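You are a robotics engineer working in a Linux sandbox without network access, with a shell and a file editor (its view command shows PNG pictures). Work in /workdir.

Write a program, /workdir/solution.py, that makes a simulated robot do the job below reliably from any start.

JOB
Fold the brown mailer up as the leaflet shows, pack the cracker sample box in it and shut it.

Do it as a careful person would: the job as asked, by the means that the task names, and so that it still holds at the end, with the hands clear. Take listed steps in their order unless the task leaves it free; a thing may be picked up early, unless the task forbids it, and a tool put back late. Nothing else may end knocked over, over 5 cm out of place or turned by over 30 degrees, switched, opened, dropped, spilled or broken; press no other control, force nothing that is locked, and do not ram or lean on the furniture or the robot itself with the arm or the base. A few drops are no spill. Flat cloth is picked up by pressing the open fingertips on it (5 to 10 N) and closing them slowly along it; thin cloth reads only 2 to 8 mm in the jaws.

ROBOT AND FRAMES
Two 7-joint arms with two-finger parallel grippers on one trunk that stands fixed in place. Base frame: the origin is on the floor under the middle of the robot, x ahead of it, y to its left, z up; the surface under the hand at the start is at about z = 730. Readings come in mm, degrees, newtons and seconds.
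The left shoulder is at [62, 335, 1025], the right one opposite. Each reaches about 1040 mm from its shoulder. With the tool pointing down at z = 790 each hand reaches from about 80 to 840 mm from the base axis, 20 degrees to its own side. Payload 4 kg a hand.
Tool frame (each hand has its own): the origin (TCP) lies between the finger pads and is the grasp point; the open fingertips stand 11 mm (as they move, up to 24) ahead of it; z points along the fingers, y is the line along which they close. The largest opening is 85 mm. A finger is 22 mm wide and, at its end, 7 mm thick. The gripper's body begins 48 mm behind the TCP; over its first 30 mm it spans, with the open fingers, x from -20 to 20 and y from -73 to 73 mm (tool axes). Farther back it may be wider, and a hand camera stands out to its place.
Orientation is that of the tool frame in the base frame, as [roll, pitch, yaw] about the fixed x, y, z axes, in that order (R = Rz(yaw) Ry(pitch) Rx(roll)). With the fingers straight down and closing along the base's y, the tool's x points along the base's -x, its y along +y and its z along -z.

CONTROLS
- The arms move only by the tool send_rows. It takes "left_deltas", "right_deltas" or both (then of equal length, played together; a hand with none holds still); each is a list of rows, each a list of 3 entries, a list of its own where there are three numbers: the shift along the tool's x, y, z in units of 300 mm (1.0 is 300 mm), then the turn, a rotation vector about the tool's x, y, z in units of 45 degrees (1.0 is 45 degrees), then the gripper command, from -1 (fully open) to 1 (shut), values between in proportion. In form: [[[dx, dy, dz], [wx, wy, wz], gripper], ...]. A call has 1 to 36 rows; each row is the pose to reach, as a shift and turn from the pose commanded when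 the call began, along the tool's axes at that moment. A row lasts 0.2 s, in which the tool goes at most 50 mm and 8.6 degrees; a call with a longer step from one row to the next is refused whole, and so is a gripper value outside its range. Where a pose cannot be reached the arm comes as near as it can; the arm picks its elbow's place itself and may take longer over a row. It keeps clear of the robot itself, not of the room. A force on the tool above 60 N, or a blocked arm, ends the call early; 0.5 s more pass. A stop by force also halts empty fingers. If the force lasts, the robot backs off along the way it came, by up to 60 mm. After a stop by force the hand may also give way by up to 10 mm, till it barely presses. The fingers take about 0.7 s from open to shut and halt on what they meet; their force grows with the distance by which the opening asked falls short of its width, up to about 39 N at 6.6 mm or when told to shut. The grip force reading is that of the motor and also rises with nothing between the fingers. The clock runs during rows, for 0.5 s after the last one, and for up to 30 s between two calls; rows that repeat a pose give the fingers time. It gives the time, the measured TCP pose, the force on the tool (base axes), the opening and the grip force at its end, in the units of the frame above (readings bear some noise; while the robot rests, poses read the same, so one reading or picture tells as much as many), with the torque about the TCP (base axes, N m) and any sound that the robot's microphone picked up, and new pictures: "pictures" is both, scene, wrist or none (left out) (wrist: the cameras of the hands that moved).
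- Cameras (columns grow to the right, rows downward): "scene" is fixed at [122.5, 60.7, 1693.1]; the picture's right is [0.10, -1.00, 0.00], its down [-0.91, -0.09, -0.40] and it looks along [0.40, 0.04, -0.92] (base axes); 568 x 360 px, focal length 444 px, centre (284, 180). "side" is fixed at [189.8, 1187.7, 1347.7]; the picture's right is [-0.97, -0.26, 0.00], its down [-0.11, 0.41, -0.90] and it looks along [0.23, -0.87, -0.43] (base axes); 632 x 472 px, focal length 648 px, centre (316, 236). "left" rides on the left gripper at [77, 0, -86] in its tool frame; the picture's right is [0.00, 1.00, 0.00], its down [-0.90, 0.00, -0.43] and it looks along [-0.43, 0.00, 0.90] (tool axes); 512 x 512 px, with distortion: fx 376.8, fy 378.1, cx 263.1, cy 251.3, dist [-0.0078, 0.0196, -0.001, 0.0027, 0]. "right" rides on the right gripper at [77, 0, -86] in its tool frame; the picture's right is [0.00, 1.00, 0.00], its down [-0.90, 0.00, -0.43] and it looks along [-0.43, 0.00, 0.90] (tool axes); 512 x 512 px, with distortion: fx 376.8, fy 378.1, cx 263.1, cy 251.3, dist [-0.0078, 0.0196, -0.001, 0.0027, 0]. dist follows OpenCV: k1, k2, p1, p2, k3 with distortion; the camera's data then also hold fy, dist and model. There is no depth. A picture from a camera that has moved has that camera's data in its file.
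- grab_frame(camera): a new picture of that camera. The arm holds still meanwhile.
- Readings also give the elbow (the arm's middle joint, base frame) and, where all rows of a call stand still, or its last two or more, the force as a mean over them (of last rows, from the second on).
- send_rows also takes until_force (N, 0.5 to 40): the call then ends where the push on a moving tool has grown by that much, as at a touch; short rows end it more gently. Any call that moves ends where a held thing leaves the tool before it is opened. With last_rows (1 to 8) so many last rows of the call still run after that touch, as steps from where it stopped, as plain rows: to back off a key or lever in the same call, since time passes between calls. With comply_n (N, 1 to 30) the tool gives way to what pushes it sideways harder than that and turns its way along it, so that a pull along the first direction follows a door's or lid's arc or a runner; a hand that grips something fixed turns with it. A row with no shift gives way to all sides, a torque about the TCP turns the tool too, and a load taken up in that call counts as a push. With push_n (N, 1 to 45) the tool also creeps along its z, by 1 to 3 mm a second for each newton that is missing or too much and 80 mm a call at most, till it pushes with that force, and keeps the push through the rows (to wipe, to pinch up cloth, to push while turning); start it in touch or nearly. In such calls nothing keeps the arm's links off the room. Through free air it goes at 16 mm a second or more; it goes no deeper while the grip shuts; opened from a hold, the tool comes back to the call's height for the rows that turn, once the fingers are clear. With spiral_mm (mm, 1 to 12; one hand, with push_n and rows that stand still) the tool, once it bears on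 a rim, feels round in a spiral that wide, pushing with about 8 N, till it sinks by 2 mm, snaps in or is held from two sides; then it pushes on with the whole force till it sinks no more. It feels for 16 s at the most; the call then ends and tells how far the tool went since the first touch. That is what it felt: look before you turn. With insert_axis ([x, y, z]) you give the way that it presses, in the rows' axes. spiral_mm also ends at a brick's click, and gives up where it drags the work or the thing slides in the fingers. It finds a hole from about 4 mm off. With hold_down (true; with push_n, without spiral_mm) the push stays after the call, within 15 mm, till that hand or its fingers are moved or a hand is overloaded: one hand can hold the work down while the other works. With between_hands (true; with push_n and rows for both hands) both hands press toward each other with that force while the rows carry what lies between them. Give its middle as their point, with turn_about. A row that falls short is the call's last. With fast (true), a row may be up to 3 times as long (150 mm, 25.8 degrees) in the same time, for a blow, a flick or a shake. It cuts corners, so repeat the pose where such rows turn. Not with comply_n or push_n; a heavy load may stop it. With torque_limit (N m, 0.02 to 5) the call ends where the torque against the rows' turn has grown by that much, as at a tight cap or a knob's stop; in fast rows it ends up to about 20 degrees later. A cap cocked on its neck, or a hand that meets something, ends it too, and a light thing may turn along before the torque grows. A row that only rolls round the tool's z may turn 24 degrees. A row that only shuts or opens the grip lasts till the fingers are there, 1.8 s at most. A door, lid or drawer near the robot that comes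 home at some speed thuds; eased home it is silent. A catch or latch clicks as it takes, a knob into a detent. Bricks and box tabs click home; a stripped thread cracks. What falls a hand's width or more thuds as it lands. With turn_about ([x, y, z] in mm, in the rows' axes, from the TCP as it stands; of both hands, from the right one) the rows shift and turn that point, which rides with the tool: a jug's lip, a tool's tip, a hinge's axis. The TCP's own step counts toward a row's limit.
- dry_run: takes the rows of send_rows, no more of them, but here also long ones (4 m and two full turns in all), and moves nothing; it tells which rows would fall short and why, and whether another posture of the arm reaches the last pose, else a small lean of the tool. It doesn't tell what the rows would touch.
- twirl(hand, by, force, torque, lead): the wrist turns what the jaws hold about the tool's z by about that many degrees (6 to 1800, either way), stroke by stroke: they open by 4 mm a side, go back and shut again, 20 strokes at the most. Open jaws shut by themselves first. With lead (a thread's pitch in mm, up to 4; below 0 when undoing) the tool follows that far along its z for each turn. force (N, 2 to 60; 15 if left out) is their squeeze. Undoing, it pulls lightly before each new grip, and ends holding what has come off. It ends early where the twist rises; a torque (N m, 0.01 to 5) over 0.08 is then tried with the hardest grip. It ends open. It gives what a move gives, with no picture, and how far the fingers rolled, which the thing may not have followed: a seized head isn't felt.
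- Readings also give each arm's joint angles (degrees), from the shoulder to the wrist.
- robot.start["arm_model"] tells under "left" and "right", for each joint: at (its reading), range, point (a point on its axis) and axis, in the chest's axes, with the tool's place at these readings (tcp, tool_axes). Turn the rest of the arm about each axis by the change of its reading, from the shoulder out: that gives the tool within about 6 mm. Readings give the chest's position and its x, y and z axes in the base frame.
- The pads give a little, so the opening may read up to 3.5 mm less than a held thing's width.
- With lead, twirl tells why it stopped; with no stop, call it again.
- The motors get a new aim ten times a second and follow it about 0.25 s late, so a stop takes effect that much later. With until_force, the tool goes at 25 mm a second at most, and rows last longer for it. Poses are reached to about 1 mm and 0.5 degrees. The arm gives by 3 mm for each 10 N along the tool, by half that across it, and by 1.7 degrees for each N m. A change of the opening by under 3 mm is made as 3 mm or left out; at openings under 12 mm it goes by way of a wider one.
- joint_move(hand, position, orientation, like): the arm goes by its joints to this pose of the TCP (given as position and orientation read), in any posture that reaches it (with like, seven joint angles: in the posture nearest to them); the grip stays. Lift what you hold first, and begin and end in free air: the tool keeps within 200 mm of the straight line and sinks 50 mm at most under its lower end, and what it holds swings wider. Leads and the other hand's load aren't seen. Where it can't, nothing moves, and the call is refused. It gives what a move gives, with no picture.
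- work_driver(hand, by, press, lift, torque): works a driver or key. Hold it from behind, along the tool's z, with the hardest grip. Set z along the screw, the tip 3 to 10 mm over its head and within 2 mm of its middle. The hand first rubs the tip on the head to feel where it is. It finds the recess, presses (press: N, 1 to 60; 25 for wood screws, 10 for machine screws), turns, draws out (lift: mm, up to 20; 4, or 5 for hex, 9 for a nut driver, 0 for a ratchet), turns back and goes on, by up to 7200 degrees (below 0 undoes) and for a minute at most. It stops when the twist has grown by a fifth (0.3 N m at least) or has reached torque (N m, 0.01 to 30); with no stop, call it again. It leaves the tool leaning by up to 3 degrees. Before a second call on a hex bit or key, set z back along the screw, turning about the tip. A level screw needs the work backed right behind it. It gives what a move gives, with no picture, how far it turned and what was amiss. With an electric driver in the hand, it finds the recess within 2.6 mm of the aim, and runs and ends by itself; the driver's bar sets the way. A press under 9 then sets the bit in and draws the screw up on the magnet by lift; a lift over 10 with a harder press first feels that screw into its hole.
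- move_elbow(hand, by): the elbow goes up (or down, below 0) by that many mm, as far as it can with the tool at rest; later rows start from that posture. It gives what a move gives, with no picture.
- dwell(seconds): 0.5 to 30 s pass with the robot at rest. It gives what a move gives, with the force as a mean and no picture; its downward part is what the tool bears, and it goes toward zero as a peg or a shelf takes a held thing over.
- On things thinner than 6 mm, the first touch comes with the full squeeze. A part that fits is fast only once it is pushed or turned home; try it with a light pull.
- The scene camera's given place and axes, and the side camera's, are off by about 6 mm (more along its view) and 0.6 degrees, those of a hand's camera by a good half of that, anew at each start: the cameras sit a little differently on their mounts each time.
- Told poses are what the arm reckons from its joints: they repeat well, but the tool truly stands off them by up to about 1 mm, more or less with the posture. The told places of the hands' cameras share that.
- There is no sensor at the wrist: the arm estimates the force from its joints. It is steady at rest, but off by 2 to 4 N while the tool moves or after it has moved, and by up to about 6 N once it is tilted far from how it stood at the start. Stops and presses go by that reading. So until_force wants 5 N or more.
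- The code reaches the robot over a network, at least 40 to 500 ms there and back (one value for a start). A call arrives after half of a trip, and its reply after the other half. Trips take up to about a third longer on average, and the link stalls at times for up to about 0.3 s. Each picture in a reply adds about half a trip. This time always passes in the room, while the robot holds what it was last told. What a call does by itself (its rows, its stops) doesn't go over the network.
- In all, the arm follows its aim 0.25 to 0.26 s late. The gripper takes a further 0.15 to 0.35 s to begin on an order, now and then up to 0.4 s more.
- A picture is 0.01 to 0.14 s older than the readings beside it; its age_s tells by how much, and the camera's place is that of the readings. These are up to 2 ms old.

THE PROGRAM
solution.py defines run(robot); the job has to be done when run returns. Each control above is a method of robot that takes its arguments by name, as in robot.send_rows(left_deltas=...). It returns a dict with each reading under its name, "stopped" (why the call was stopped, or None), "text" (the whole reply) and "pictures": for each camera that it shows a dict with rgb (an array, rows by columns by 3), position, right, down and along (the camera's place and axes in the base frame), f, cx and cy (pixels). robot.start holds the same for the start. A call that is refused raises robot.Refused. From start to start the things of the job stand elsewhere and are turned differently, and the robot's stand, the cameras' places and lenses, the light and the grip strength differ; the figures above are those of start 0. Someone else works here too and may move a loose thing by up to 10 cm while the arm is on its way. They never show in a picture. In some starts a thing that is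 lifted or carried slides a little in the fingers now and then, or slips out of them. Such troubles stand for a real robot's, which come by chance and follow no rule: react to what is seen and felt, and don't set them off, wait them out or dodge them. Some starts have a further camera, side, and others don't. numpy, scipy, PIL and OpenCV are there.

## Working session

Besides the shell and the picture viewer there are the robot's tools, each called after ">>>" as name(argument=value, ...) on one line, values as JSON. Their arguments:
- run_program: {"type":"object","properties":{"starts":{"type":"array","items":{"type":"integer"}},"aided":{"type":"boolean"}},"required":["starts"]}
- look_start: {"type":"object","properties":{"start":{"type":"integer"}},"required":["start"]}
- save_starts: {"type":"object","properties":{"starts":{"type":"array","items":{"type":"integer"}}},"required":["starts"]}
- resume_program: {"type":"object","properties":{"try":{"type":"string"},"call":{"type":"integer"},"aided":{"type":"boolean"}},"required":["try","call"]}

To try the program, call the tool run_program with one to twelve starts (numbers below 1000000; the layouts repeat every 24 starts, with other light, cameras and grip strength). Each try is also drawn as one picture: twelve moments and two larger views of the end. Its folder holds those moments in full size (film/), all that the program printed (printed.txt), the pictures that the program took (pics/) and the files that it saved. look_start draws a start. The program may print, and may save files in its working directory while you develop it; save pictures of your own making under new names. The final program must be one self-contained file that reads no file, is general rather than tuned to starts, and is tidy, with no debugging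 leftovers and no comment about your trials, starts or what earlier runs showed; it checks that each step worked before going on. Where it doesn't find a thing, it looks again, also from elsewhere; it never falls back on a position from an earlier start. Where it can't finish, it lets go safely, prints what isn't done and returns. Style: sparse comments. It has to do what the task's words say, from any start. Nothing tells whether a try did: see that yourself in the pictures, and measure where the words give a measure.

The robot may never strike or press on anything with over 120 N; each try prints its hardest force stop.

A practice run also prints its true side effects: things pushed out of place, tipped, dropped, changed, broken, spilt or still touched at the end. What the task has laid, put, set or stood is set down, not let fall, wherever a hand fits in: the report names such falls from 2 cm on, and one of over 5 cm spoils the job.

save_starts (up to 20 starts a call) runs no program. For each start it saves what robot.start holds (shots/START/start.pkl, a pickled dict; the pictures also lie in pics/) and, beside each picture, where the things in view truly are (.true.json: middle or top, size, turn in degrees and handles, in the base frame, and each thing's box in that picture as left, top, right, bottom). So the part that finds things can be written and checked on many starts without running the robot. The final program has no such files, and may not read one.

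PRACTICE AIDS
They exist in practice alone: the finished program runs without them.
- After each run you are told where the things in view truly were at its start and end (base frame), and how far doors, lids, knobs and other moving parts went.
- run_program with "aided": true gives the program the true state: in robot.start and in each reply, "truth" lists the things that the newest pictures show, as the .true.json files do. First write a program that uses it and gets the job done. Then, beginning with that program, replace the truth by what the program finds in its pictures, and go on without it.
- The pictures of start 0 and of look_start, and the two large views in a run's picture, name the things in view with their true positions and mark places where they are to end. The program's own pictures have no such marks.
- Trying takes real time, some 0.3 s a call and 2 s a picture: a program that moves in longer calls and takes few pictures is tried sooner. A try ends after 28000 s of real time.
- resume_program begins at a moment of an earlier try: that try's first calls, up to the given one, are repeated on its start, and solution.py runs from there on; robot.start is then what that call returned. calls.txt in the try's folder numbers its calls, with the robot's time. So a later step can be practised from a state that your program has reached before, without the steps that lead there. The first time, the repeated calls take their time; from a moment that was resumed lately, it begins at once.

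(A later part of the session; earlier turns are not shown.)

```bash
cd /workdir && cat dev/job.py
```

```text
Step = namedtuple('Step', 'name fold rest least clicks', defaults=[0])


def all_steps():
    """The leaflet's steps, each with the angles at which its creases come to rest and the least that will do."""
    ears, walls, wings = [], [], []
    for s, side in SIDES.items():
        both = f'{side} front ear', f'{side} back ear'
        ears.append(Step(f'turn the {side} ears in', partial(fold_ears, s=s),
                         dict.fromkeys(both, 83) | {'front': 79}, dict.fromkeys(both, 62)))
        walls.append(Step(f'roll the {side} wall over and lock it', partial(fold_side, s=s),
                          {f'{side} outer': 90, f'{side} top': 86, f'{side} inner': 94} | dict.fromkeys(('front', 'back', *both), 89),
                          {f'{side} outer': 80, f'{side} inner': -20}, clicks=1))
        wings.append(Step(f'bend the {side} wing in', partial(fold_wing, s=s), {f'{side} wing': 96}, {f'{side} wing': 89}))
    return [Step('fold the front wall up', fold_front, {'front': 84, 'left front ear': -20, 'right front ear': -20}, {'front': 68}),
            Step('lift the lid off the table', lift_lid, {'lid': 20}, {'lid': 12}),
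            Step('fold the back wall up', fold_back, {'back': 82, 'lid': -30, 'left back ear': -20, 'right back ear': -20}, {'back': 68}),
            *ears, *walls, Step('pack the cracker box', lay_in, {}, {}), *wings,
            Step('bend the tuck flap in', fold_tuck, {'tuck': 56}, {'tuck': 42}),
            Step('shut the lid', shut_lid, dict.fromkeys(BROAD, 90), {'lid': 84, 'tuck': 80})]


class Job:
    def __init__(self, robot):
        self.rig = Rig(robot)
        self.hands = self.rig.left, self.rig.right
        self.mounts = {name: np.zeros(6) for name in ('scene', 'left', 'right')}
        self.steps, self.mailer, self.room, self.doubts = all_steps(), None, None, []

    def look(self):
        self.rig.play({hand: [hand.aim] for hand in self.hands}, pictures='both')
        return [View(name, self.rig.reply['pictures'][name], mount) for name, mount in self.mounts.items()]

    def flight(self, hand, poses):
        """A clear way to the first of these poses, after which the arm also reaches the others."""
        for unwound in False, True:
            if unwound:
                hand.unwind()
            for height in self.mailer.rim()[:, 2].max() - TABLE + 75, 335:
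                for path in hand.flights(poses[0], height):
                    if self.room.passes(path) and hand.reaches(hand.line([*path, *poses])):
                        return hand.line(path)
            if hand.aim.p[2] < TABLE + 280:
                return None

    def fly(self, goals):
        """Takes the hands to poses in free air."""
        self.rig.play({hand: self.flight(hand, [goal]) or hand.line(hand.flights(goal, 335)[0]) for hand, goal in goals.items()})
        for hand in goals:
            if hand.wound:
                hand.unwind()

    def survey(self):
        """Finds the blank, calibrates the cameras on its outline, and finds what stands around it."""
        wide = [View(name, picture, np.zeros(6)) for name, picture in self.rig.reply['pictures'].items()]
        self.room = Room(self.hands, np.zeros((0, 4)), find_leaflet(wide)[0], None)
        self.mailer, share = track(wide, [Mailer({'x': 550, 'y': 0, 'yaw': 0})], (), self.room.on_table)
        steady = []
        for swing, roll, y in [(-20, 70, 0), (10, 35, 200), (0, 0, -150)] * 3:
            target = self.mailer.frame.point([0, 50, 0]) if share > 0.3 else np.array([520, y, TABLE])
            poses = {hand: viewpoint(hand, target, swing, roll) for hand in self.hands}
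            self.fly({hand: pose if self.room.hovering(hand, pose) < 0.7 else self.room.lookout(hand, target) for hand, pose in poses.items()})
            views, before = self.look(), self.mailer.frame.spot
            self.mailer, share = track(views, [self.mailer], (), self.room.on_table)
            print('survey',self.mailer.frame.spot,share)  #DEV
            steady = steady * bool(travel(before, self.mailer.frame.spot) < 12) + views if share > 0.3 else []
            wide += views
            if len(steady) >= 9:
                break
        else:
            raise Failed('the flat mailer was not found')
        self.mailer, share = fit(steady, self.mailer, mounts=list(self.mounts.values()))
        leaflet, score = find_leaflet(wide)
        self.room = Room(self.hands, find_table(wide, self.mailer.frame.o, leaflet), leaflet, None)
        report(self,'survey',self.mailer,share,leaflet=score)  #DEV
        if not self.locate_crackers(wide, self.mailer.frame.o, 550):
            self.seek_crackers()

    def locate_crackers(self, views, centre, half):
        grid = ground(centre, half, 5)
        frame, score = find_crackers(views, grid, self.room.on_table(grid))
        report_crackers(self,frame,score)  #DEV
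        if score > 0.17:
            self.room.crackers = frame
        return score > 0.17

    def seek_crackers(self, *likely):
        """Looks for the cracker box from near by, at the likely places first and then all over the table."""
        for place in [*likely, *(np.array([x, y, TABLE]) for y in (-300, -100, 100, 300) for x in (400, 650))]:
            hand, other = sorted(self.hands, key=lambda hand: -hand.side * place[1])
            self.fly({hand: self.room.lookout(hand, place), other: self.room.refuge(other, [place])})
            if self.locate_crackers(self.look(), place, 400):
                return
        raise Failed('the cracker box was not found')

    def measure(self, *guesses):
        """Looks at the mailer, which should stand as in one of the guesses, and gives the views."""
        creases = [name for name in PANELS if name in self.steps[0].least or name in BROAD and self.mailer[name]]
        self.mailer = max(guesses, key=lambda mailer: mailer.rim()[:, 2].max())
        for aside in 0, 0, 120, -120:
            target = guesses[0].frame.point([0, 30, 30]) + [0, aside, 0]
            self.fly({hand: self.room.lookout(hand, target) for hand in self.hands})
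            views = self.look()
            found, share = track(views, guesses, creases, self.room.on_table)
            report(self,'measure',found,share,guess=guesses[0].values,before=guesses[-1].values)  #DEV
            if share > 0.55:
                self.mailer = found
                if aside or travel(found.frame.spot, guesses[0].frame.spot) < 60:
                    if self.room.crackers:
                        self.locate_crackers(views, self.room.crackers.o, 200)
                    return views
                guesses = [found]
        raise Failed('the mailer can no longer be made out')

    def undisturbed(self, picker, tolerance):
        """Whether the mailer, and the cracker box if a hand is about to pick it up, still lie where they were seen."""
        views, crackers, spot = self.look(), self.room.crackers, self.mailer.frame.spot
        if picker:
            seen = self.locate_crackers([view for view in views if view.name == picker.name], crackers.o, 100)
            if not seen or not alike(crackers, self.room.crackers):
                return False
        found, share = track(views, [self.mailer], (), self.room.on_table, sure=0.7)
        report(self,'check',found,share,guess=self.mailer.values)  #DEV
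        # A hand hides much of the mailer here, so a doubt that a clear look has not confirmed is dropped.
        if share > 0.3 and travel(found.frame.spot, spot) < tolerance or share < 0.6 and any(travel(doubt, spot) < 5 for doubt in self.doubts):
            return True
        self.doubts.append(spot)
        return False

    def latch(self, hand, poses, wait):
        """Presses harder and harder until both tabs have clicked; fingers that the card wedges apart squeeze more."""
        wedged = False
        for pose in poses:
            wedged = pose.force is not None and (wedged or hand.aim.gap < 9 and hand.pose.gap > 10.1 and hand.read('gripper_force') < 10)
            aim = hand.pressing(pose._replace(gap=pose.gap - 4 * wedged))
            if not self.rig.play({hand: hand.line([aim], 2) + [aim] * wait}):
                return False
            show(self,hand)  #DEV
            if self.rig.clicks >= 2:
                break
        return self.rig.clicks > 0

    def act(self, hand, move):
        """Plays one move and tells whether the hand met with what it expected."""
        wait = round(move.wait / 0.2)
        if move.expect == 'click':
            return self.latch(hand, move.poses, wait)
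        poses = [hand.pressing(pose) for pose in move.poses]
        guard = {'air': {'until_force': 10}, 'ground': {'until_force': 7}}.get(move.expect, {})
        through = self.rig.play({hand: hand.line(poses, move.step) + poses[-1:] * wait}, move.expect in ('crackers', 'ground'), **guard)
        show(self,hand)  #DEV
        above = hand.pose.p[2] - move.poses[-1].p[2]
        if move.expect == 'ground':
            return above < 12
        return through and {'card': 1 < hand.pose.gap < 9, 'crackers': hand.loaded, 'touch': above < 29}.get(move.expect, True)

    def perform(self, moves, hands):
        """Plays moves given in the base frame: None if things were no longer where they were seen, else whether all went as planned."""
        runs = {hand: [pose for move in moves if move.role == role for pose in move.poses] for role, hand in enumerate(hands)}
        for hand in self.hands:
            if not runs.get(hand):
                self.fly({hand: self.room.refuge(hand, [hands[0].aim.p, *(pose.p for pose in runs[hands[0]])])})
        flights = {hand: self.flight(hand, poses) for hand, poses in runs.items() if poses}
        if not all(flights.values()):
            raise OutOfReach
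        slid, picker = np.zeros(3), hands[0] if moves[TAKING_HOLD].expect == 'crackers' else None
        for k, move in enumerate(moves):
            hand = hands[move.role]
            went = hand not in flights or self.rig.play({hand: flights.pop(hand)})
            if went and k == 0 and not self.undisturbed(picker, 5):
                print('DISTURBED')  #DEV
                return None
            if move.expect == 'ground':
                slid = -label_offset(next(view for view in self.look() if view.name == hand.name), hand.pose)
                report(self,'held',self.mailer,0,guess=self.mailer.values); print('  in hand',-slid@hand.pose.R)  #DEV
                went = hand.go(hand.aim._replace(p=hand.aim.p + slid), carrying=True)
            went = went and self.act(hand, move._replace(poses=[pose._replace(p=pose.p + slid * (move.role == WORK)) for pose in move.poses]))
            if went and k == TAKING_HOLD and not self.undisturbed(None, 14):
                went = None
            if not went:
                print('ABORT at',k,move.expect,went)  #DEV
                if went is not None and move.poses[-1].force is not None:
                    hand.most_give -= 2
                self.let_go([hand for hand in hands if runs[hand] and hand not in flights])
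                return went
            if move.expect == 'touch':
                slid = np.clip(hand.pose.p - move.poses[-1].p, -9, 9) * [1, 1, 0]
        return True

    def let_go(self, hands):
        """Sets down what the hands carry, eases their grip and draws them back."""
        for hand in hands:
            if hand.loaded:
                hand.go(raised(hand.aim, TABLE + GRASP_HEIGHT - hand.aim.p[2]), step=10, carrying=True, until_force=7)
            p, R, gap, _ = hand.pose
            eased = Pose(p + 2 * UP, R, min(gap + 20, 85))
            hand.go(eased, eased, eased)
            hand.go(eased._replace(p=p - 80 * R[:, 2]), step=20)

    def shift(self, route):
        for hand, handle, spots in route:
            run = glide([self.mailer.frame.spot, *spots])
            moved = self.perform(slide(self.mailer, handle, run), (hand,))
            self.measure(self.mailer.moved(run[-1]) if moved else self.mailer)
            if travel(self.mailer.frame.spot, run[-1]) > 30:
                return

    def fold(self, step, plan):
        went = self.perform([move._replace(poses=[self.mailer.frame.carry(pose) for pose in move.poses]) for move in plan.moves], plan.hands)
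        folded = self.mailer.changed(step.rest)
        views = self.measure(*{True: (folded, self.mailer), False: (self.mailer, folded), None: (self.mailer,)}[went])
        if step.fold is shut_lid:
            # A shut mailer hides its flaps, so it is known by its outline as a whole.
            shut, share = fit(views, self.mailer.changed(step.rest))
            if share > fit(views, self.mailer)[1] - 0.03:
                self.mailer = shut
        return went

    def carry(self, goal, hand):
        """Takes the cracker box to goal, on the table or in the mailer."""
        aimed_at = self.room.crackers
        went = self.perform(self.room.carrying(self.mailer, goal, hand), (hand,))
        if went is None and not alike(aimed_at, self.room.crackers):
            return None
        if not self.locate_crackers(self.measure(self.mailer), goal.o, 500):
            self.seek_crackers(goal.o, self.room.crackers.o)
        return went

    def plan(self, effort, shunned, bother):
        mailer, variants = self.mailer, []
        for step in self.steps[:6]:
            variants.append(list(step.fold(mailer, effort)))
            mailer = mailer.changed(step.rest)
        return lambda room: room.plan(self.mailer, variants[0], variants[1:], self.steps[0].fold is lay_in, shunned, bother)

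    def cleared_the_way(self, planner, strain_now):
        """Moves the cracker box if the fold then goes much better."""
        if strain_now < 0.6 or self.room.crackers is None or planner(self.room.with_crackers(None)).strain > strain_now - 0.3:
            return False
        cost, place, hand = min(((cost + planner(self.room.with_crackers(place)).strain, place, hand)
                                 for cost, place, hand in self.room.asides(self.mailer)), key=lambda option: option[0], default=[np.inf] * 3)
        print('ASIDE',cost,cost<9 and place.spot)  #DEV
        if cost < strain_now:
            self.carry(place, hand)
        return cost < strain_now

    def done(self, step):
        if step.fold is lay_in:
            return np.all(np.abs(self.mailer.frame.local(self.room.crackers.point(CRACKERS_MIDDLE)))[:2] < [26, 24])
        return all(self.mailer[name] >= angle for name, angle in step.least.items()) and self.rig.clicks >= step.clicks

    def make(self, step):
        shunned, tries, shifts, self.rig.clicks = [], 0, 0, 0
        for hand in self.hands:
            hand.most_give = MOST_GIVE
        for _ in range(20):
            if self.done(step):
                return
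            if tries == 6:
                break
            planner = self.plan(min(1 + 0.15 * tries, 1.3), shunned, 0.15 + 0.2 * shifts)
            plan = planner(self.room)
            print(f'PLAN {step.name} try {tries} strain {plan.strain:.2f}',plan.spot,plan.hands[0].name,len(plan.route))  #DEV
            try:
                if step.fold is not lay_in and self.cleared_the_way(planner, plan.strain):
                    continue
                if plan.strain > 3:
                    break
                if plan.route:
                    shifts += 1
                    self.shift(plan.route)
                else:
                    went = self.carry(self.mailer.frame, plan.hands[0]) if step.fold is lay_in else self.fold(step, plan)
                    tries += went is not None
            except OutOfReach:
                print('OUT OF REACH')  #DEV
                shunned.append(plan.spot)
        raise Failed(f'could not {step.name}')

    def work(self):
        if not resumed(self):  #DEV
            self.survey()
        while self.steps:
            checkpoint(self)  #DEV
            self.make(self.steps[0])
            if self.steps.pop(0).fold is lay_in:
                self.room.crackers = None


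def run(robot):
    job = Job(robot)
    try:
        job.work()
        print('The cracker box is packed and the mailer is shut.')
    except Exception as reason:
        print(__import__('traceback').format_exc())  #DEV
        print(f'Stopped: {reason}. Not done: {", ".join(step.name for step in job.steps)}.')
        with suppress(robot.Refused):
            job.let_go([hand for hand in job.hands if hand.aim.p[2] < TABLE + 230])
    print('CPU',_t.process_time(),__import__('resource').getrusage(0).ru_maxrss>>10,'MB')  #DEV
```

```bash
cd /workdir && cat dev/skills.py
```

```text
# Each fold is a list of moves for a working and a holding hand, in the frame of the mailer's floor:
# x to its right, y toward the lid, z above the table. Its first three moves hover, come down and take hold.
# The creases spring back, so all are bent far past square.
WORK, HOLD = 0, 1
TAKING_HOLD = 2
GRASP_HEIGHT, GRASP_GAP = 25.0, 49.9
RIGHT = np.array([1.0, 0.0, 0.0])
Move = namedtuple('Move', 'role poses step wait expect')


def work(*poses, step=25, wait=0.0, expect=None):
    return Move(WORK, poses, step, wait, expect)


def hold(*poses, step=25, wait=0.0, expect=None):
    return Move(HOLD, poses, step, wait, expect)


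def flipped(moves, *roles):
    """The same moves with these hands rolled by half a turn."""
    return [move._replace(poses=[pose._replace(R=pose.R * [-1, -1, 1]) for pose in move.poses]) if move.role in roles else move
            for move in moves]


def raised(pose, height, gap=None):
    return Pose(pose.p + height * UP, pose.R, gap or pose.gap)


def tool(back, camera):
    return np.column_stack([camera, np.cross(camera, back), -back])


def lid_axes(mailer=None, rise=None):
    """Hinge of the lid, the way along it and its inward normal."""
    back = 90 if mailer is None else mailer['back']
    rise = 180 - back - mailer['lid'] if rise is None else rise
    return np.array([0, 61.4 + 52.7 * cos(back), 54]), np.array([0, -cos(rise), sin(rise)]), np.array([0, -sin(rise), -cos(rise)])


def floor_press(x, y, toward, lean, gap, force):
    return tip([x, y, CARD], attitude(toward, lean), gap, (11, 0), -force * UP)


def brim_press(s, force):
    """Both fingertips on top of a side wall, clear of the lid."""
    return tip([s * 98.4, 0, 55.6], attitude(90 - 90 * s, 20), 85, (-5, 0), -force * UP)


def held_down(press, moves):
    return [hold(raised(press, 72)), hold(raised(press, 9), step=35, expect='air'), hold(raised(press, 0), press, step=8),
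            *moves, hold(raised(press, 8), raised(press, 72))]


def braced(press, toward, *moves):
    """A flat panel is lifted by friction on its edge; meanwhile the holding hand draws the card against that push."""
    return [hold(press._replace(force=press.force + 11 * heading(toward)), step=5), *moves, hold(press, step=5)]


def front_held(moves, s):
    def at(z, gap):
        return tip([s * 38, -61.4, z], attitude(90 - 90 * s, 35), gap)

    return [hold(at(80, 30)), hold(at(34, 30), expect='air'), hold(at(34, 0), expect='card'),
            *moves, hold(at(34, 30)), hold(at(80, 30))]


def fold_front(mailer, effort):
    def before(y, z, lean=-3, force=None, x=0):
        return tip([x, y, z], attitude(-90, lean), 40, (-11, 0), force)

    def edge(angle, push, down=0):
        return before(-61.4 - 53 * cos(angle), 53 * sin(angle), force=push * np.array([0, cos(angle), -sin(angle)]) - down * UP)

    def face(angle, push=0):
        return before(-61.4 - 40 * cos(angle) - 1.3 * sin(angle), 1.3 + 40 * sin(angle) - 1.3 * cos(angle), lean,
                      push * np.array([0, sin(angle), cos(angle)]), -18 * cos(toward))

    push = 22 * effort
    for toward, roles in product((90, 0, 180), ((), (WORK,), (HOLD,), (WORK, HOLD))):
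        moves, lean = [], 0 if toward == 90 and WORK not in roles else 28
        press = floor_press(0, 40, toward, 45, 30, 38)
        if mailer['front'] < 22:
            moves += [work(before(-125, 40), before(-124, 12)), work(before(-123, 5), before(-120, 0, force=-4 * UP), step=8),
                      work(edge(0, 11, 8), step=6),
                      *braced(press, -90, *[work(edge(0, push - 2, 8), step=6, expect='touch')] * 2,
                              work(*[edge(a, push if a < 35 else 16) for a in (4, 8, 14, 20, 26, 32, 40, 48, 56, 64, 70)], step=7))]
        moves += [work(before(-125, 50), before(-122, 11, lean)),
                  work(before(-105, 13, lean), *[face(a, 8) for a in (50, 70, 90, 110, 130)], face(142, 16), face(153, 22), step=12, wait=4),
                  work(face(130), face(100), face(60), before(-105, 75, lean))]
        yield flipped(held_down(press, moves), *roles)


def lift_lid(mailer, effort):
    def edge(curl, push, down=0):
        angles, lengths = curl * np.array([0.25, 1.25, 1.35]), np.array([52.7, 120, 48])
        return tip([0, 61.4 + lengths @ cos(angles), lengths @ sin(angles)], R, 40, lead,
                   -push * np.array([0, cos(angles[2]), sin(angles[2])]) - down * UP)

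    R, lead, push, press = attitude(90, -3), (-11, 0), 16 * effort, floor_press(0, -25, -90, 15, 85, 32 * effort)
    moves = [work(tip([0, 292, 40], R, 40, lead)),
             work(tip([0, 290, 5], R, 40, lead), tip([0, 287, 0], R, 40, lead, -4 * UP), step=10),
             work(edge(0, push, 8), edge(0, push, 8), *[edge(a, push) for a in (1.5, 3, 6, 10)], step=8),
             work(*[edge(a, 12) for a in (20, 30, 40, 48)], step=20, wait=1),
             work(tip([0, 250, 175], R, 40, lead), step=45)]
    for roles in ((), (WORK,), (HOLD,)):
        yield flipped(held_down(press, moves), *roles)


def fold_back(mailer, effort):
    def fork(out, rise, gap, lean=52, hinge=114.1, pull=0):
        way = np.array([0, cos(rise), sin(rise)])
        return tip([0, hinge, 1.3] + out * way, attitude(camera, lean, 90), gap, force=pull * way)

    def under(y, z, force=None):
        return tip([0, y, z], attitude(camera, 38, 90), 0, (0, 10 * cos(camera)), force)

    def face(angle, push):
        return under(61.4 + 38 * cos(angle) + 1.3 * sin(angle), 1.3 + 38 * sin(angle) - 1.3 * cos(angle), push * np.array([0, -sin(angle), cos(angle)]))

    for camera in (0, 180):
        moves = []
        if mailer['back'] < 25:
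            moves += [work(fork(205, 30, 85), fork(148, 27, 85)),
                      work(fork(140, 30, 40), fork(134, 32, 0), step=5, wait=1, expect='card'),
                      work(*[fork(186.7, a, 0, max(87 - a, -3), 61.4, 7) for a in range(35, 96, 10)], step=20, wait=1),
                      work(*[fork(186.7, a, 0, 87 - a, 61.4) for a in (85, 75, 65, 58)], step=35),
                      work(fork(186.7, 58, 0, 29, 61.4)._replace(gap=50)),
                      work(fork(240, 56, 50, 34, 61.4), fork(260, 40, 0, 38, 61.4), step=45)]
        moves += [work(under(260, 80), under(230, 28), under(130, 28), step=45),
                  work(*[face(a, np.interp(a, [90, 110, 140, 153], [4, 10, 17, 26])) for a in (50, 70, 90, 110, 125, 140, 153)], step=9, wait=5),
                  work(face(110, 0), face(80, 0), under(160, 40), under(260, 60))]
        yield held_down(floor_press(0, -25, -90, 15, 85, 32 * effort), moves)


def fold_ears(mailer, effort, s):
    def behind(angle, end, z=20):
        return tip([s * (95 + 35 * cos(angle) + 15 * sin(angle)), end * (65 - 35 * sin(angle) + 15 * cos(angle)), z], R)

    out = 90 - 90 * s
    R, moves = attitude(out, 25, out - 30 * s), []
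    for end, name in ((-1, 'front'), (1, 'back')):
        angle = mailer[f'{SIDES[s]} {name} ear']
        if angle < 50:
            moves += [work(tip([s * 185, end * 122, 75 if not moves else 20], R), tip([s * 185, end * 122, 20], R), tip([s * 131, end * 124, 20], R), step=40)]
        else:
            moves += [work(tip([s * 165, end * 60, 75 if not moves else 20], R), tip([s * 165, end * 60, 20], R), step=40)]
        moves += [work(*[behind(a, end) for a in (-20, 10, 40, 70, 95, 120, 135, 153) if a > min(angle, 80) - 45], step=18, wait=3),
                  work(behind(120, end), behind(90, end), behind(60, end), tip([s * 185, end * 20, 20], R), step=45)]
    moves += [work(tip([s * 185, 20, 75], R), step=45)]
    for roles in ((), (WORK,), (HOLD,)):
        yield flipped(held_down(floor_press(-s * 20, 0, 180 - out, 25, 30, 25), moves), *roles)


def fold_side(mailer, effort, s):
    def leant(outward, forward=0):
        return spin([0, s, 0], outward) @ attitude(90, forward, -90)

    def ear(end, wall, gap):
        return tip([s * 95, end * (61.4 + 24 * cos(wall) - 32 * sin(wall)), 1.3 + 24 * sin(wall) + 32 * cos(wall)],
                   leant(0, 10 + end * (wall - 78)), gap)

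    def outside(x, z, force=None):
        return tip([s * x, 0, z], leant(5), 45, (0, s * 22.5), force)

    def edge(angle, push, down=0):
        return outside(151.3 + 58.2 * cos(angle), 58.2 * sin(angle), -push * np.array([s * cos(angle), 0, sin(angle)]) - down * UP)

    def near(x, z, gap, forward=0, outward=40):
        return tip([s * x, 25, z], leant(outward, forward), gap, (-11, -s * gap / 2))

    def panel(outer, slope, out):
        return 98.3 + 60 * cos(outer) + out * cos(slope), 1.3 + 60 * sin(outer) + out * sin(slope)

    def face(outer, slope, gap):
        return near(*panel(outer, slope, 40), gap)

    def pinch(outer, slope, gap, out=34):
        x, z = panel(outer, slope, out)
        return tip([s * x, -10, z], leant(90 - slope), gap)

    def far(z, gap, outward, forward):
        return tip([s * 100, 25, z], leant(outward, forward), gap, (-11, s * gap / 2))

    def astride(z, gap, down=0):
        return tip([s * 95, 25, z], leant(0, 52), gap, (-11, 0), -down * UP)

    side, push, moves = SIDES[s], 21 * effort, []
    outer, _, curl = np.cumsum([mailer[f'{side} {name}'] for name in ('outer', 'top', 'inner')])
    presses = [astride(11, 8, force) for force in (10, 20, 25, 30, 35, 40, 45)]
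    if mailer.frame.local(mailer.corners(f'{side} inner'))[:, 2].max() < 22:
        # The ear of a sagging wall stands too high to roll over, so that wall is first drawn upright by it.
        for end, wall in (-1, mailer['front']), (1, mailer['back']):
            if wall < 78:
                moves += [work(raised(ear(end, wall, 44), 45), ear(end, wall, 44)), work(ear(end, wall, 0), wait=0.4),
                          work(*[ear(end, a, 0) for a in np.linspace(wall, 92, 6)], wait=1),
                          work(raised(ear(end, 92, 0), 0, 30), wait=0.4), work(raised(ear(end, 92, 0), 50, 30), outside(180, 70))]
        moves += [work(outside(222, 40)),
                  work(outside(219, 5), outside(216, 0, -4 * UP), step=10),
                  work(edge(0, push, 8), edge(0, push, 8), *[edge(a, push) for a in (4, 8, 14, 22, 30, 40, 50, 60, 70)], step=8, wait=1),
                  work(outside(228, 45), near(226, 16, 0), step=45)]
    elif outer < 30 and curl > 45:
        # A curled inner panel is too limp to lever the outer one up, so it is taken and lifted.
        moves += [work(pinch(5, curl, 50, 75), pinch(5, curl, 50)), work(pinch(5, curl, 0), wait=0.4),
                  work(*[pinch(*angles, 0) for angles in np.linspace((5, curl), (85, 100), 12)], wait=2),
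                  work(*[pinch(a, 100, 0) for a in (75, 62, 48)]), work(raised(pinch(48, 100, 0), 0, 30), wait=0.4),
                  work(pinch(48, 100, 30, 75), near(215, 105, 0), step=45)]
    # One finger bends the inner panel over while the other gets behind the outer one; opening in stages keeps the first in place.
    moves += [work(near(226, 16, 0), near(186, 16, 0), face(12, 67, 0), face(26, 91, 0), face(37, 112, 0), step=15),
              *[work(face(*shape), step=5) for shape in ((39, 122, 17), (41, 132, 34), (43, 142, 51))],
              work(near(98, 65, 48, 5), near(86, 65, 44, 10), step=10),
              work(near(74, 62, 44, 15), near(66, 59, 44, 20), step=10)]
    moves += [work(far(*shape), step=5, wait=0.2) for shape in ((33, 44, 27, 35), (34, 40, 14, 45), (34, 33, 0, 52), (26, 24, 0, 52), (18, 15, 0, 52))]
    moves += [work(astride(17, 8), wait=1, expect='touch'),
              work(*presses[:-1], astride(19, 8)._replace(gap=14), astride(17, 8), *presses, wait=0.6, expect='click'),
              work(astride(14, 8)), work(astride(14, 8)._replace(gap=30)), work(astride(80, 30))]
    yield held_down(floor_press(-s * 12, 0, 90 + 90 * s, 25, 30, 36 * effort), moves)
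    yield flipped(held_down(floor_press(0, 0, 90 + 90 * s, 42, 30, 36 * effort), moves), HOLD)


def fold_wing(mailer, effort, s):
    def pinch(angle, gap, back=0):
        out = s * RIGHT * cos(angle) + inward * sin(angle)
        away = cos(50) * up + sin(50) * out
        return tip(hinge + 87 * s * RIGHT + 84 * up + 32 * out + back * away, tool(away, sin(50) * up - cos(50) * out), gap)

    def fork(x, gap, behind=3):
        return tip(hinge + x * s * RIGHT + 76 * up + (gap / 2 - behind) * inward,
                   tool(cos(70) * up + sin(70) * s * RIGHT, sin(70) * up - cos(70) * s * RIGHT), gap)

    (hinge, up, inward), start, moves = lid_axes(mailer), mailer[f'{SIDES[s]} wing'], []
    if start < 50:
        moves += [work(pinch(start, 60, 45), pinch(start, 60)), work(pinch(start, 0), wait=0.6, expect='card'),
                  work(*[pinch(a, 0) for a in np.linspace(start, 108, 15)], wait=2),
                  work(*[pinch(a, 0) for a in np.linspace(100, 62, 6)]),
                  work(pinch(62, 0)._replace(gap=30)), work(pinch(62, 30, 60), fork(165, 30, 12))]
    moves += [work(fork(150, 30, 12), fork(110, 30, 10), fork(98, 40, 9), fork(88, 44, 8), fork(78, 42, 7), step=10),
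              work(fork(72, 36), fork(64, 28), step=8), work(fork(61, 18, 2), fork(60, 11, 1.3), step=4, wait=4),
              work(fork(66, 30), fork(80, 44), fork(110, 44), fork(150, 44), step=10)]
    for roles in ((), (HOLD,)):
        yield flipped(front_held(moves, -s), *roles)


def fold_tuck(mailer, effort):
    def pinch(angle, gap, back=0):
        out = up * cos(angle) + inward * sin(angle)
        return tip(hinge + 40 * s * RIGHT + 120 * up + (28 + back) * out,
                   tool(cos(50) * out + sin(50) * s * RIGHT, sin(50) * out - cos(50) * s * RIGHT), gap)

    (hinge, up, inward), start = lid_axes(mailer), mailer['tuck']
    for s in SIDES:
        moves = [work(pinch(start, 60, 45), pinch(start, 60)), work(pinch(start, 0), wait=0.6, expect='card'),
                 work(*[pinch(a, 0) for a in np.linspace(start, 100, 14)], wait=3),
                 work(*[pinch(a, 0) for a in np.linspace(92, 60, 5)]),
                 work(pinch(60, 0)._replace(gap=30)), work(pinch(60, 30, 50))]
        for roles in ((), (HOLD,)):
            yield flipped(front_held(moves, -s), *roles)


def shut_lid(mailer, effort):
    def behind(y, z):
        return tip([0, y, z], attitude(90 + 90 * s), 85, (0, -s * 49))

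    def lid(rise, along=79, lean=None, push=0):
        (hinge, up, inward), lean = lid_axes(rise=rise), rise + 7 if lean is None else lean
        return tip(hinge + along * up - 1.3 * inward, attitude(90 + 90 * s, lean, 90), 85, (0, -s * (49 if rise > lean else 42.5)), push * inward)

    def before(x, y, z, camera=-90):
        return tip([s * x, y, z], attitude(camera, 30), 50, (-11, 0))

    def tuck(rise, angle, along=34):
        hinge, up, inward = lid_axes(rise=rise)
        out, normal = up * cos(angle) + inward * sin(angle), inward * cos(angle) - up * sin(angle)
        return before(0, *(hinge + 120 * up + along * out - 1.3 * normal)[1:])._replace(force=np.interp(angle, [55, 100], [0, 18 * effort]) * normal)

    for s in SIDES:
        lowering = [work(behind(185, 130)), work(behind(120, 135), lid(100, 98, 0), lid(85, 95, 0), step=20),
                    work(lid(70, 90, 10), lid(60, 85, 20), lid(50, 80, 30), lid(45, 78, 35), lid(36, 76, 42, 3), lid(27, 78, push=4), step=10, wait=2)]
        yield [*held_down(brim_press(s, 22), lowering),
               hold(before(130, -100, 135, 45 * s - 90), before(0, -100, 135), step=45),
               hold(*[tuck(27, angle) for angle in (30, 50, 65, 80, 95, 108, 118)], step=7, wait=0.4),
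               work(lid(22, push=6), step=4), hold(tuck(22, 116, 33), step=5),
               work(lid(18, push=7), step=4), hold(tuck(18, 106, 25), step=5),
               work(lid(15, push=7), step=4), hold(before(0, -75, 72), before(0, -120, 90), step=15),
               work(*[lid(rise, 80, push=3) for rise in (8, 3, 0, -2, -4)], step=4, wait=3), work(raised(lid(-4, 80), 60), step=15)]


def lay_in(mailer, effort):
    for camera in (0, 180):
        yield set_down(Pose(np.array([0, 0, GRASP_HEIGHT + CARD]), attitude(camera), GRASP_GAP), 66)


def pick_up(pose, gap):
    return [work(raised(pose, 70, gap)), work(raised(pose, 0, gap), expect='air'), work(pose, wait=0.2, expect='crackers')]


def set_down(pose, height):
    return [work(raised(pose, height), expect='crackers'), work(pose, step=10, expect='ground'),
            work(raised(pose, 0, 64)), work(raised(pose, 70, 64))]


def handles(mailer):
    """Where to take the mailer to slide it: by the front wall while that stands free, else by pressing on a side wall."""
    if mailer['front'] < 60:
        return [tip([s * 125, 0, CARD], attitude(camera), 85, force=-12 * UP) for s in SIDES for camera in (0, 180)]
    if mailer['back'] + mailer['lid'] > 75:
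        return [brim_press(s, 12) for s in SIDES]
    return [tip([0, -61.4, 16], attitude(camera)) for camera in (0, 180)]


def slide(mailer, handle, spots):
    leaning = 0 if mailer['right outer'] > 60 else 70 * abs(cos(mailer['front']))
    run, gap = [Frame(*spot).carry(handle) for spot in spots], handle.gap or 32 + leaning
    return [work(raised(run[0], 62, gap)), work(raised(run[0], 5, gap), expect='air'),
            work(run[0], step=3, wait=0.4, expect=None if handle.gap else 'card'),
            work(*run, step=20, wait=0.4), work(raised(run[-1], 0, gap), wait=0.4), work(raised(run[-1], 62, gap))]
```

```bash
cd /workdir && cat dev/core.py dev/dbg.py
```

```text
import re
from collections import namedtuple
from contextlib import suppress
from functools import cached_property, partial
from itertools import product

import cv2
import numpy as np
from scipy.optimize import least_squares
from scipy.spatial.transform import Rotation

TABLE, TRUNK_FRONT = 730.0, 165.0
UP = np.array([0.0, 0.0, 1.0])
JOINT_STIFFNESS = np.array([1200.0] * 4 + [400.0] * 3)
UPPER_ARM, FOREARM, WRIST, REACH = 421.0, 314.0, 309.0, 708.0
PLAIN_POSTURE = [0, 25, -10, 90, 0, 70, 0]
TOOL_GIVE, MOST_GIVE = np.array([0.15, 0.15, 0.3]), 33.5

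Pose = namedtuple('Pose', 'p R gap force', defaults=[None])


class Failed(Exception):
    pass


class OutOfReach(Exception):
    pass


def sin(deg):
    return np.sin(np.radians(deg))


def cos(deg):
    return np.cos(np.radians(deg))


def wrap(deg):
    return (deg + 180) % 360 - 180


def unit(v):
    return np.asarray(v, float) / np.linalg.norm(v, axis=-1, keepdims=True)


def dot(a, b):
    return np.einsum('...i,...i', a, b)


def heading(deg):
    return np.array([cos(deg), sin(deg), 0.0])


def bearing(v):
    return np.degrees(np.arctan2(v[1], v[0]))


def spin(axis, deg):
    x, y, z = axis
    k = np.array([[0, -z, y], [z, 0, -x], [-y, x, 0]], float)
    return np.eye(3) + sin(deg) * k + (1 - cos(deg)) * k @ k


def tip_length(gap):
    return np.sqrt(57 ** 2 - (gap / 2 - 5.2) ** 2) - 32.4


def attitude(camera, lean=0.0, toward=None):
    """Fingers down, camera on the given bearing, then the hand leant toward a bearing."""
    x = heading(camera)
    return spin(heading((camera if toward is None else toward) + 90), lean) @ np.column_stack([x, np.cross(x, UP), -UP])


def tip(p, R, gap=0.0, at=(0.0, 0.0), force=None):
    """The pose that puts the point `at` of the fingertips' end face on p."""
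    return Pose(np.asarray(p, float) - R @ [at[0], at[1], tip_length(gap)], R, gap, force)


class Frame:
    """A place on the table with a turn about the vertical."""

    def __init__(self, x, y, yaw):
        self.o, self.yaw, self.R = np.array([x, y, TABLE]), wrap(yaw), spin(UP, yaw)
        self.spot = np.array([x, y, self.yaw])

    def point(self, p):
        return np.asarray(p, float) @ self.R.T + self.o

    def local(self, p):
        return (np.asarray(p, float) - self.o) @ self.R

    def carry(self, pose):
        return Pose(self.point(pose.p), self.R @ pose.R, pose.gap, None if pose.force is None else self.R @ pose.force)


class Hand:
    def __init__(self, rig, name):
        self.rig, self.name, self.side = rig, name, 1 if name == 'left' else -1
        start = rig.robot.start
        model = start['arm_model'][name]
        axes, chest = np.array(start['chest axes']), np.array(start['chest position'])
        self.zero = np.array(model['at'])
        self.points = np.array(model['point']) @ axes + chest
        self.axes = np.array([unit(a) for a in model['axis']]) @ axes
        self.tcp, self.tool = np.array(model['tcp']) @ axes + chest, (np.array(model['tool_axes']) @ axes).T
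        self.shoulder = self.points[1]
        self.aim, self.most_give = self.pose, MOST_GIVE

    def read(self, key):
        return np.array(self.rig.reply[f'{self.name}_{key}'], float)

    @property
    def pose(self):
        R = Rotation.from_euler('xyz', self.read('orientation'), degrees=True).as_matrix()
        return Pose(self.read('position'), R, float(self.read('grip_width')))

    @property
    def loaded(self):
        return self.aim.gap == GRASP_GAP and GRASP_GAP + 2 < self.pose.gap

    def forward(self, q):
        R, t, points, axes = np.eye(3), np.zeros(3), [], []
        for point, axis, turn in zip(self.points, self.axes, q - self.zero):
            points.append(R @ point + t)
            axes.append(R @ axis)
            R = R @ spin(axis, turn)
            t = points[-1] - R @ point
        p, points, axes = R @ self.tcp + t, np.array(points), np.array(axes)
        return p, R @ self.tool, points, np.vstack([np.cross(axes, p - points).T, axes.T])

    def solve(self, pose, q=None):
        q = self.read('joint angles') if q is None else np.array(q, float)
        scale = np.array([1 / 300] * 3 + [1] * 3)
        for _ in range(20):
            p, R, _, J = self.forward(q)
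            error = scale * np.r_[pose.p - p, Rotation.from_matrix(pose.R @ R.T).as_rotvec()]
            if error @ error < 1e-6:
                break
            J = J * scale[:, None]
            step = np.degrees(J.T @ np.linalg.solve(J @ J.T + 1e-3 * np.eye(6), error))
            q += step * min(1, 20 / np.abs(step).max())
        return q

    def pressing(self, pose):
        """The aim at which the yielding arm stands at pose and exerts its force."""
        force = pose.force
        if force is None:
            return pose
        J = self.forward(self.solve(pose))[3]
        give = J @ (J[:3].T @ force / 1000 / JOINT_STIFFNESS)
        give[:3] += pose.R @ (TOOL_GIVE * (pose.R.T @ force))
        give /= max(1, np.linalg.norm(give[:3]) / self.most_give)
        return Pose(pose.p + give[:3], Rotation.from_rotvec(give[3:]).as_matrix() @ pose.R, pose.gap)

    def line(self, poses, step=45.0, turn=8.0, start=None):
        last, path = start or self.aim, []
        for pose in poses:
            twist = Rotation.from_matrix(last.R.T @ pose.R).as_rotvec()
            n = int(max(np.linalg.norm(pose.p - last.p) / step, np.degrees(np.linalg.norm(twist)) / turn) - 1e-6) + 1
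            for s in np.arange(1, n + 1) / n:
                path.append(Pose(last.p + s * (pose.p - last.p), last.R @ Rotation.from_rotvec(s * twist).as_matrix(), pose.gap))
            last = pose
        return path

    def posture(self, tcp, camera, fingers):
        """Wrist, forearm direction, wrist bend and wrist roll over runs of poses, with the elbow up."""
        wrist = tcp - WRIST * fingers
        reach = np.linalg.norm(wrist - self.shoulder, axis=-1, keepdims=True)
        out = unit(wrist - self.shoulder)
        across = unit(np.cross(UP, out))
        dip = np.clip((FOREARM ** 2 - UPPER_ARM ** 2 + reach ** 2) / (2 * reach * FOREARM), -1, 1)
        forearm = dip * out - np.sqrt(1 - dip ** 2) * np.cross(out, across)
        hinge = np.cross(forearm, fingers)
        twist = np.arctan2(dot(np.cross(across, hinge), forearm), dot(across, hinge))
        roll = np.arctan2(dot(hinge, camera), dot(hinge, np.cross(camera, fingers))) - twist
        roll += np.sin(twist) * np.linalg.norm(hinge, axis=-1)
        return wrist, forearm, np.degrees(np.arccos(np.clip(dot(forearm, fingers), -1, 1))), np.unwrap(wrap(np.degrees(roll)), period=360)

    def stretched(self, pose):
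        """The pose with the hand leant toward the shoulder as far as the arm's reach demands."""
        far, home = np.linalg.norm(self.shoulder - pose.p), unit(self.shoulder - pose.p)
        most = np.arccos(np.clip((far ** 2 + WRIST ** 2 - REACH ** 2) / (2 * far * WRIST), -1, 1))
        lean = np.degrees(np.arccos(-pose.R[:, 2] @ home) - most)
        return pose._replace(R=spin(unit(np.cross(home, pose.R[:, 2])), max(lean, 0)) @ pose.R)

    def flights(self, goal, height=0.0):
        """Up, across and down to goal, rolling either way; first the way that leaves the wrist less wound."""
        a, b = (self.stretched(pose._replace(p=np.r_[pose.p[:2], TABLE + height])) if pose.p[2] < TABLE + height else pose for pose in (self.aim, goal))
        axis = np.cross(a.R[:, 2], b.R[:, 2])
        swing = np.degrees(np.arctan2(np.linalg.norm(axis), a.R[:, 2] @ b.R[:, 2]))
        axis = unit(axis) if swing > 1e-3 else UP
        roll = bearing((spin(axis, swing) @ a.R).T @ b.R[:, 0])
        options = []
        for r in (roll, roll - np.copysign(360, roll)):
            n = int(max(np.linalg.norm(b.p - a.p) / 45, np.hypot(r, swing) / 7.9)) + 1
            across = [Pose(a.p + s * (b.p - a.p), spin(axis, s * swing) @ a.R @ spin(UP, s * r), b.gap) for s in np.arange(n + 1) / n]
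            R = np.array([pose.R for pose in across])
            rolls = self.posture(np.array([pose.p for pose in across]), R[..., 0], R[..., 2])[3]
            wound = rolls[-1] + 360 * round((-self.side * self.read('joint angles')[[4, 6]].sum() - rolls[0]) / 360)
            options.append((abs(wound), [a] * bool(a.p[2] > self.aim.p[2]) + across[1:] + [goal] * bool(b.p[2] > goal.p[2])))
        return [path for _, path in sorted(options, key=lambda option: option[0])]

    def reaches(self, path):
        sample = [path[i] for i in np.unique(np.linspace(0, len(path) - 1, 36).round().astype(int))]
        try:
            text = self.rig.robot.dry_run(**{f'{self.name}_deltas': self.rows(sample)})['text']
        except self.rig.robot.Refused:
            return False
        if not text.startswith('every'): print('   dry',re.sub(r', [\d, ]*, |\(1 is at the shoulder\)','..',text)[:150])  #DEV
        return 'fall short' not in text or 'other arm' in text

    @property
    def wound(self):
        q = self.read('joint angles')
        return min(q[1], q[5]) < 0 or np.abs(q[[0, 2, 4]]).max() > 80

    def unwind(self):
        """Takes the arm to its plain posture for the present pose."""
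        print('UNWIND',self.name,self.read('joint angles').astype(int))  #DEV
        orientation = Rotation.from_matrix(self.aim.R).as_euler('xyz', degrees=True).tolist()
        try:
            self.rig.reply = self.rig.robot.joint_move(hand=self.name, position=self.aim.p.tolist(), orientation=orientation, like=PLAIN_POSTURE)
        except self.rig.robot.Refused:
            return
        print('    to',self.read('joint angles').astype(int)); trace(self.rig)  #DEV
        self.aim = self.pose._replace(gap=self.aim.gap)

    def rows(self, path):
        (p, R), rows, last = self.aim[:2], [], np.zeros(3)
        for pose in path:
            turn = Rotation.from_matrix(R.T @ pose.R).as_rotvec(degrees=True)
            last = turn - 360 * unit(turn) if np.linalg.norm(turn - last) > 180 else turn
            rows.append([(R.T @ (pose.p - p) / 300).tolist(), (last / 45).tolist(), float(np.clip(1 - pose.gap / 42.5, -1, 1))])
        return rows

    def go(self, *poses, step=45.0, turn=8.0, **options):
        return self.rig.play({self: self.line(poses, step, turn)}, **options)


class Rig:
    def __init__(self, robot):
        self.robot, self.reply, self.clicks = robot, robot.start, 0
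        self.left, self.right = Hand(self, 'left'), Hand(self, 'right')
        restore(self)  #DEV

    def play(self, paths, carrying=False, **options):
        """Plays the hands' paths together; False if the robot was stopped on the way."""
        n, done = max(map(len, paths.values())), 0
        paths = {hand: path + path[-1:] * (n - len(path)) for hand, path in paths.items()}
        while done < n:
            parts = {hand: hand.line(path[done:done + 1], 49, 8.5) for hand, path in paths.items()}
            lead = max(map(len, parts.values()))
            end = min(n, done + max(1, 37 - lead), *(i for hand, path in paths.items() for i in range(done + 1, n)
                                                    if np.trace(hand.aim.R.T @ path[i].R) < 1 + 2 * cos(160)))
            parts = {hand: (part + part[-1:] * (lead - len(part)) + paths[hand][done + 1:end])[:36] for hand, part in parts.items()}
            self.reply = self.robot.send_rows(**{f'{hand.name}_deltas': hand.rows(part) for hand, part in parts.items()}, **options)
            stopped, text = self.reply['stopped'], self.reply['text']
            self.clicks += text.count('click')
            cut = re.search(r'(?:stopped in|as far as the arm can:) row (\d+)', text)
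            for hand in self.left, self.right:
                if hand in parts:
                    hand.aim = parts[hand][:cut and int(cut[1])][-1]
                elif stopped:
                    paths[hand] = [hand.aim] * n
                if stopped or f'{hand.name} hand out of reach' in text:
                    hand.aim = hand.pose._replace(gap=hand.aim.gap)
            trace(self)  #DEV
            # Card that springs off both fingertips is reported like a lost load.
            if stopped and (carrying or 'left the tool' not in stopped):
                return False
            done = done + max(1, int(cut[1]) - lead) if cut else end
            done = min(done, n - 1) if stopped else done
        return True


import pickle,base64,time as _t
np.set_printoptions(suppress=True,precision=1,linewidth=200)
_out=open('log.txt','w') if 'OFFLINE' not in globals() else None; _print=print
def print(*a,**k):
    if _out is None: return _print(*a,**k)
    _print(*a,file=_out,flush=True)
    if str(a[0]).startswith('Stopped'): _print(*a)
LONG={'front':'front wall','back':'back wall','lid':'lid','tuck':'tuck flap'}|{f'{s} {a}':f'{s} {b}' for s in('left','right') for a,b in(('front ear',)*2,('back ear',)*2,('outer','outer wall'),('top','wall top'),('inner','inner wall'),('wing','lid wing'))}
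def short(n): return ''.join(w[0] for w in n.split()) if ' ' in n else n[0].upper()
def things(r): return {x['name']:x for x in r.get('truth') or []}
def true_values(t):
    v={k:t['brown mailer '+n]['now'] for k,n in LONG.items() if 'brown mailer '+n in t}
    if 'brown mailer' in t:
        m=t['brown mailer']; v|=dict(x=m['centre'][0],y=m['centre'][1],yaw=m['yaw'])
        P=[t.get('brown mailer '+n,{}).get('pivot') for n in('left outer wall','right outer wall','front wall','back wall')]
        if all(P):
            P=np.array(P); c=(P.sum(0)+m['centre'])/5; v|=dict(x=c[0],y=c[1],yaw=m['yaw']+np.clip(wrap(bearing(P[1]-P[0])-m['yaw'])*.6+wrap(bearing(P[3]-P[2])-90-m['yaw'])*.25,-.5,.5))
    return v
LOG={};LOOKS=[];LAST={};STOP=globals().get('STOP',0)
def restore(rig):
    global SAVED,STOP
    if rig.reply['time']<1: SAVED=''
    elif STOP<=12-pickle.loads(base64.b64decode(SAVED))['left']: STOP=0
    if SAVED:
        for h,a in zip((rig.left,rig.right),pickle.loads(base64.b64decode(SAVED))['aims']): h.aim=Pose(*a)
def checkpoint(job):
    r=job.room; t=job.rig.reply['time']; print('CHECKPOINT',12-len(job.steps),t,[h.read('joint angles').astype(int) for h in job.hands])
    LOG[12-len(job.steps)]=dict(t=t,aims=[tuple(h.aim) for h in job.hands],mounts=job.mounts,mailer=job.mailer.values,room=(r.edges,r.leaflet.spot,r.crackers and r.crackers.spot),left=len(job.steps))
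    pickle.dump(LOG,open('state.pkl','wb'))
    if STOP and 12-len(job.steps)>=STOP: raise Failed('dev stop')
def resumed(job):
    if not SAVED: return False
    s=pickle.loads(base64.b64decode(SAVED)); job.mounts=s['mounts']; job.mailer=Mailer(s['mailer']); e,l,c=s['room']
    job.room=Room(job.hands,e,Frame(*l),None if c is None else Frame(*c)); job.steps=job.steps[-s['left']:]; return True
def trace(rig):
    for l in rig.reply['text'].split('\n'):
        if not l.startswith(('left_','right_','chest','time','truth','left joints','right joints','hardest press','stops so far')) and '.png' not in l: print('   >>',l[:200])
def show(job,hand):
    p,R,g,_=hand.pose; M=job.mailer.frame; t=things(job.rig.reply); v=true_values(t); ch={k:a for k,a in v.items() if k in LONG and abs(a-LAST.get(k,0))>=2}; LAST.update(ch)
    c=t.get('cracker sample box'); cs=c and (*c['centre'],c['yaw'],c['tilt']); moved=cs and np.abs(np.array(cs)-LAST.get('c',0)).max()>2
    if moved: LAST['c']=np.array(cs)
    print(f"  {job.rig.reply['time']:.0f}s",hand.name[0],*np.round(M.local(p+R[:,2]*tip_length(g))).astype(int),f"d{np.linalg.norm(hand.aim.p-p):.0f} g{g:.1f}/{hand.read('gripper_force'):.0f} F",*np.round(hand.read('contact_force')@M.R).astype(int),'|',' '.join(f"{short(k)}={a:.0f}" for k,a in ch.items()),
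          *(('|',*np.round(M.local([v['x'],v['y'],0])[:2]).astype(int),f"{wrap(v['yaw']-M.yaw):.0f}",f"tilt{t['brown mailer']['tilt']}"*(t['brown mailer']['tilt']>0)) if 'x' in v else ()),*(('cr',*map(int,cs)) if moved else ()))
def report(job,tag,M,share,**more):
    t=things(job.rig.reply); v=true_values(t)
    LOOKS.append(dict(tag=tag,t=job.rig.reply['time'],step=12-len(job.steps),truth=t,last=dict(LAST),found=M.values,mounts={k:m.copy() for k,m in job.mounts.items()},reply={k:x for k,x in job.rig.reply.items() if k not in('pictures','truth')},
        pictures={k:{**p,'rgb':cv2.imencode('.png',p['rgb'])[1]} for k,p in job.rig.reply['pictures'].items()},**more))
    pickle.dump(LOOKS[-1],open(f'look{len(LOOKS):02d}.pkl','wb')); LOOKS[-1]=0
    LAST.update({k:a for k,a in v.items() if k in LONG})
    if v:
        print(tag.upper(),f"{job.rig.reply['time']:.0f}s",M.frame.spot,f'{share:.2f}','err',*np.round([*M.frame.local([v['x'],v['y'],0])[:2],wrap(v['yaw']-M['yaw'])],1),' '.join(f"{short(k)}={v[k]:.0f}"+f'({M[k]:.0f})'*int(abs(v[k]-M[k])>3) for k in LONG if k in v and tag!='check' and (k in job.steps[0].least or abs(v[k]-M[k])>(3 if k in BROAD else 9))))
        if 'leaflet' in more and 'mailer leaflet' in t: l=t['mailer leaflet']; print('  leaflet err',job.room.leaflet.spot-[*l['centre'][:2],l['yaw']],more['leaflet'],'edges',[(round(bearing(e)),round(e[3])) for e in job.room.edges])
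    else: print(tag.upper(),f"{job.rig.reply['time']:.0f}s",M.frame.spot,f'{share:.2f}',' '.join(f"{short(k)}={M[k]:.0f}" for k in LONG if abs(M[k])>3))
def report_crackers(job,frame,score):
    c=things(job.rig.reply).get('cracker sample box'); print('  crackers',frame.spot,f'{score:.2f}','err',c and np.r_[Frame(*c['centre'][:2],c['yaw']).local(frame.o)[:2]-[15,0],wrap(frame.yaw-c['yaw'])],c and c['tilt'])
```

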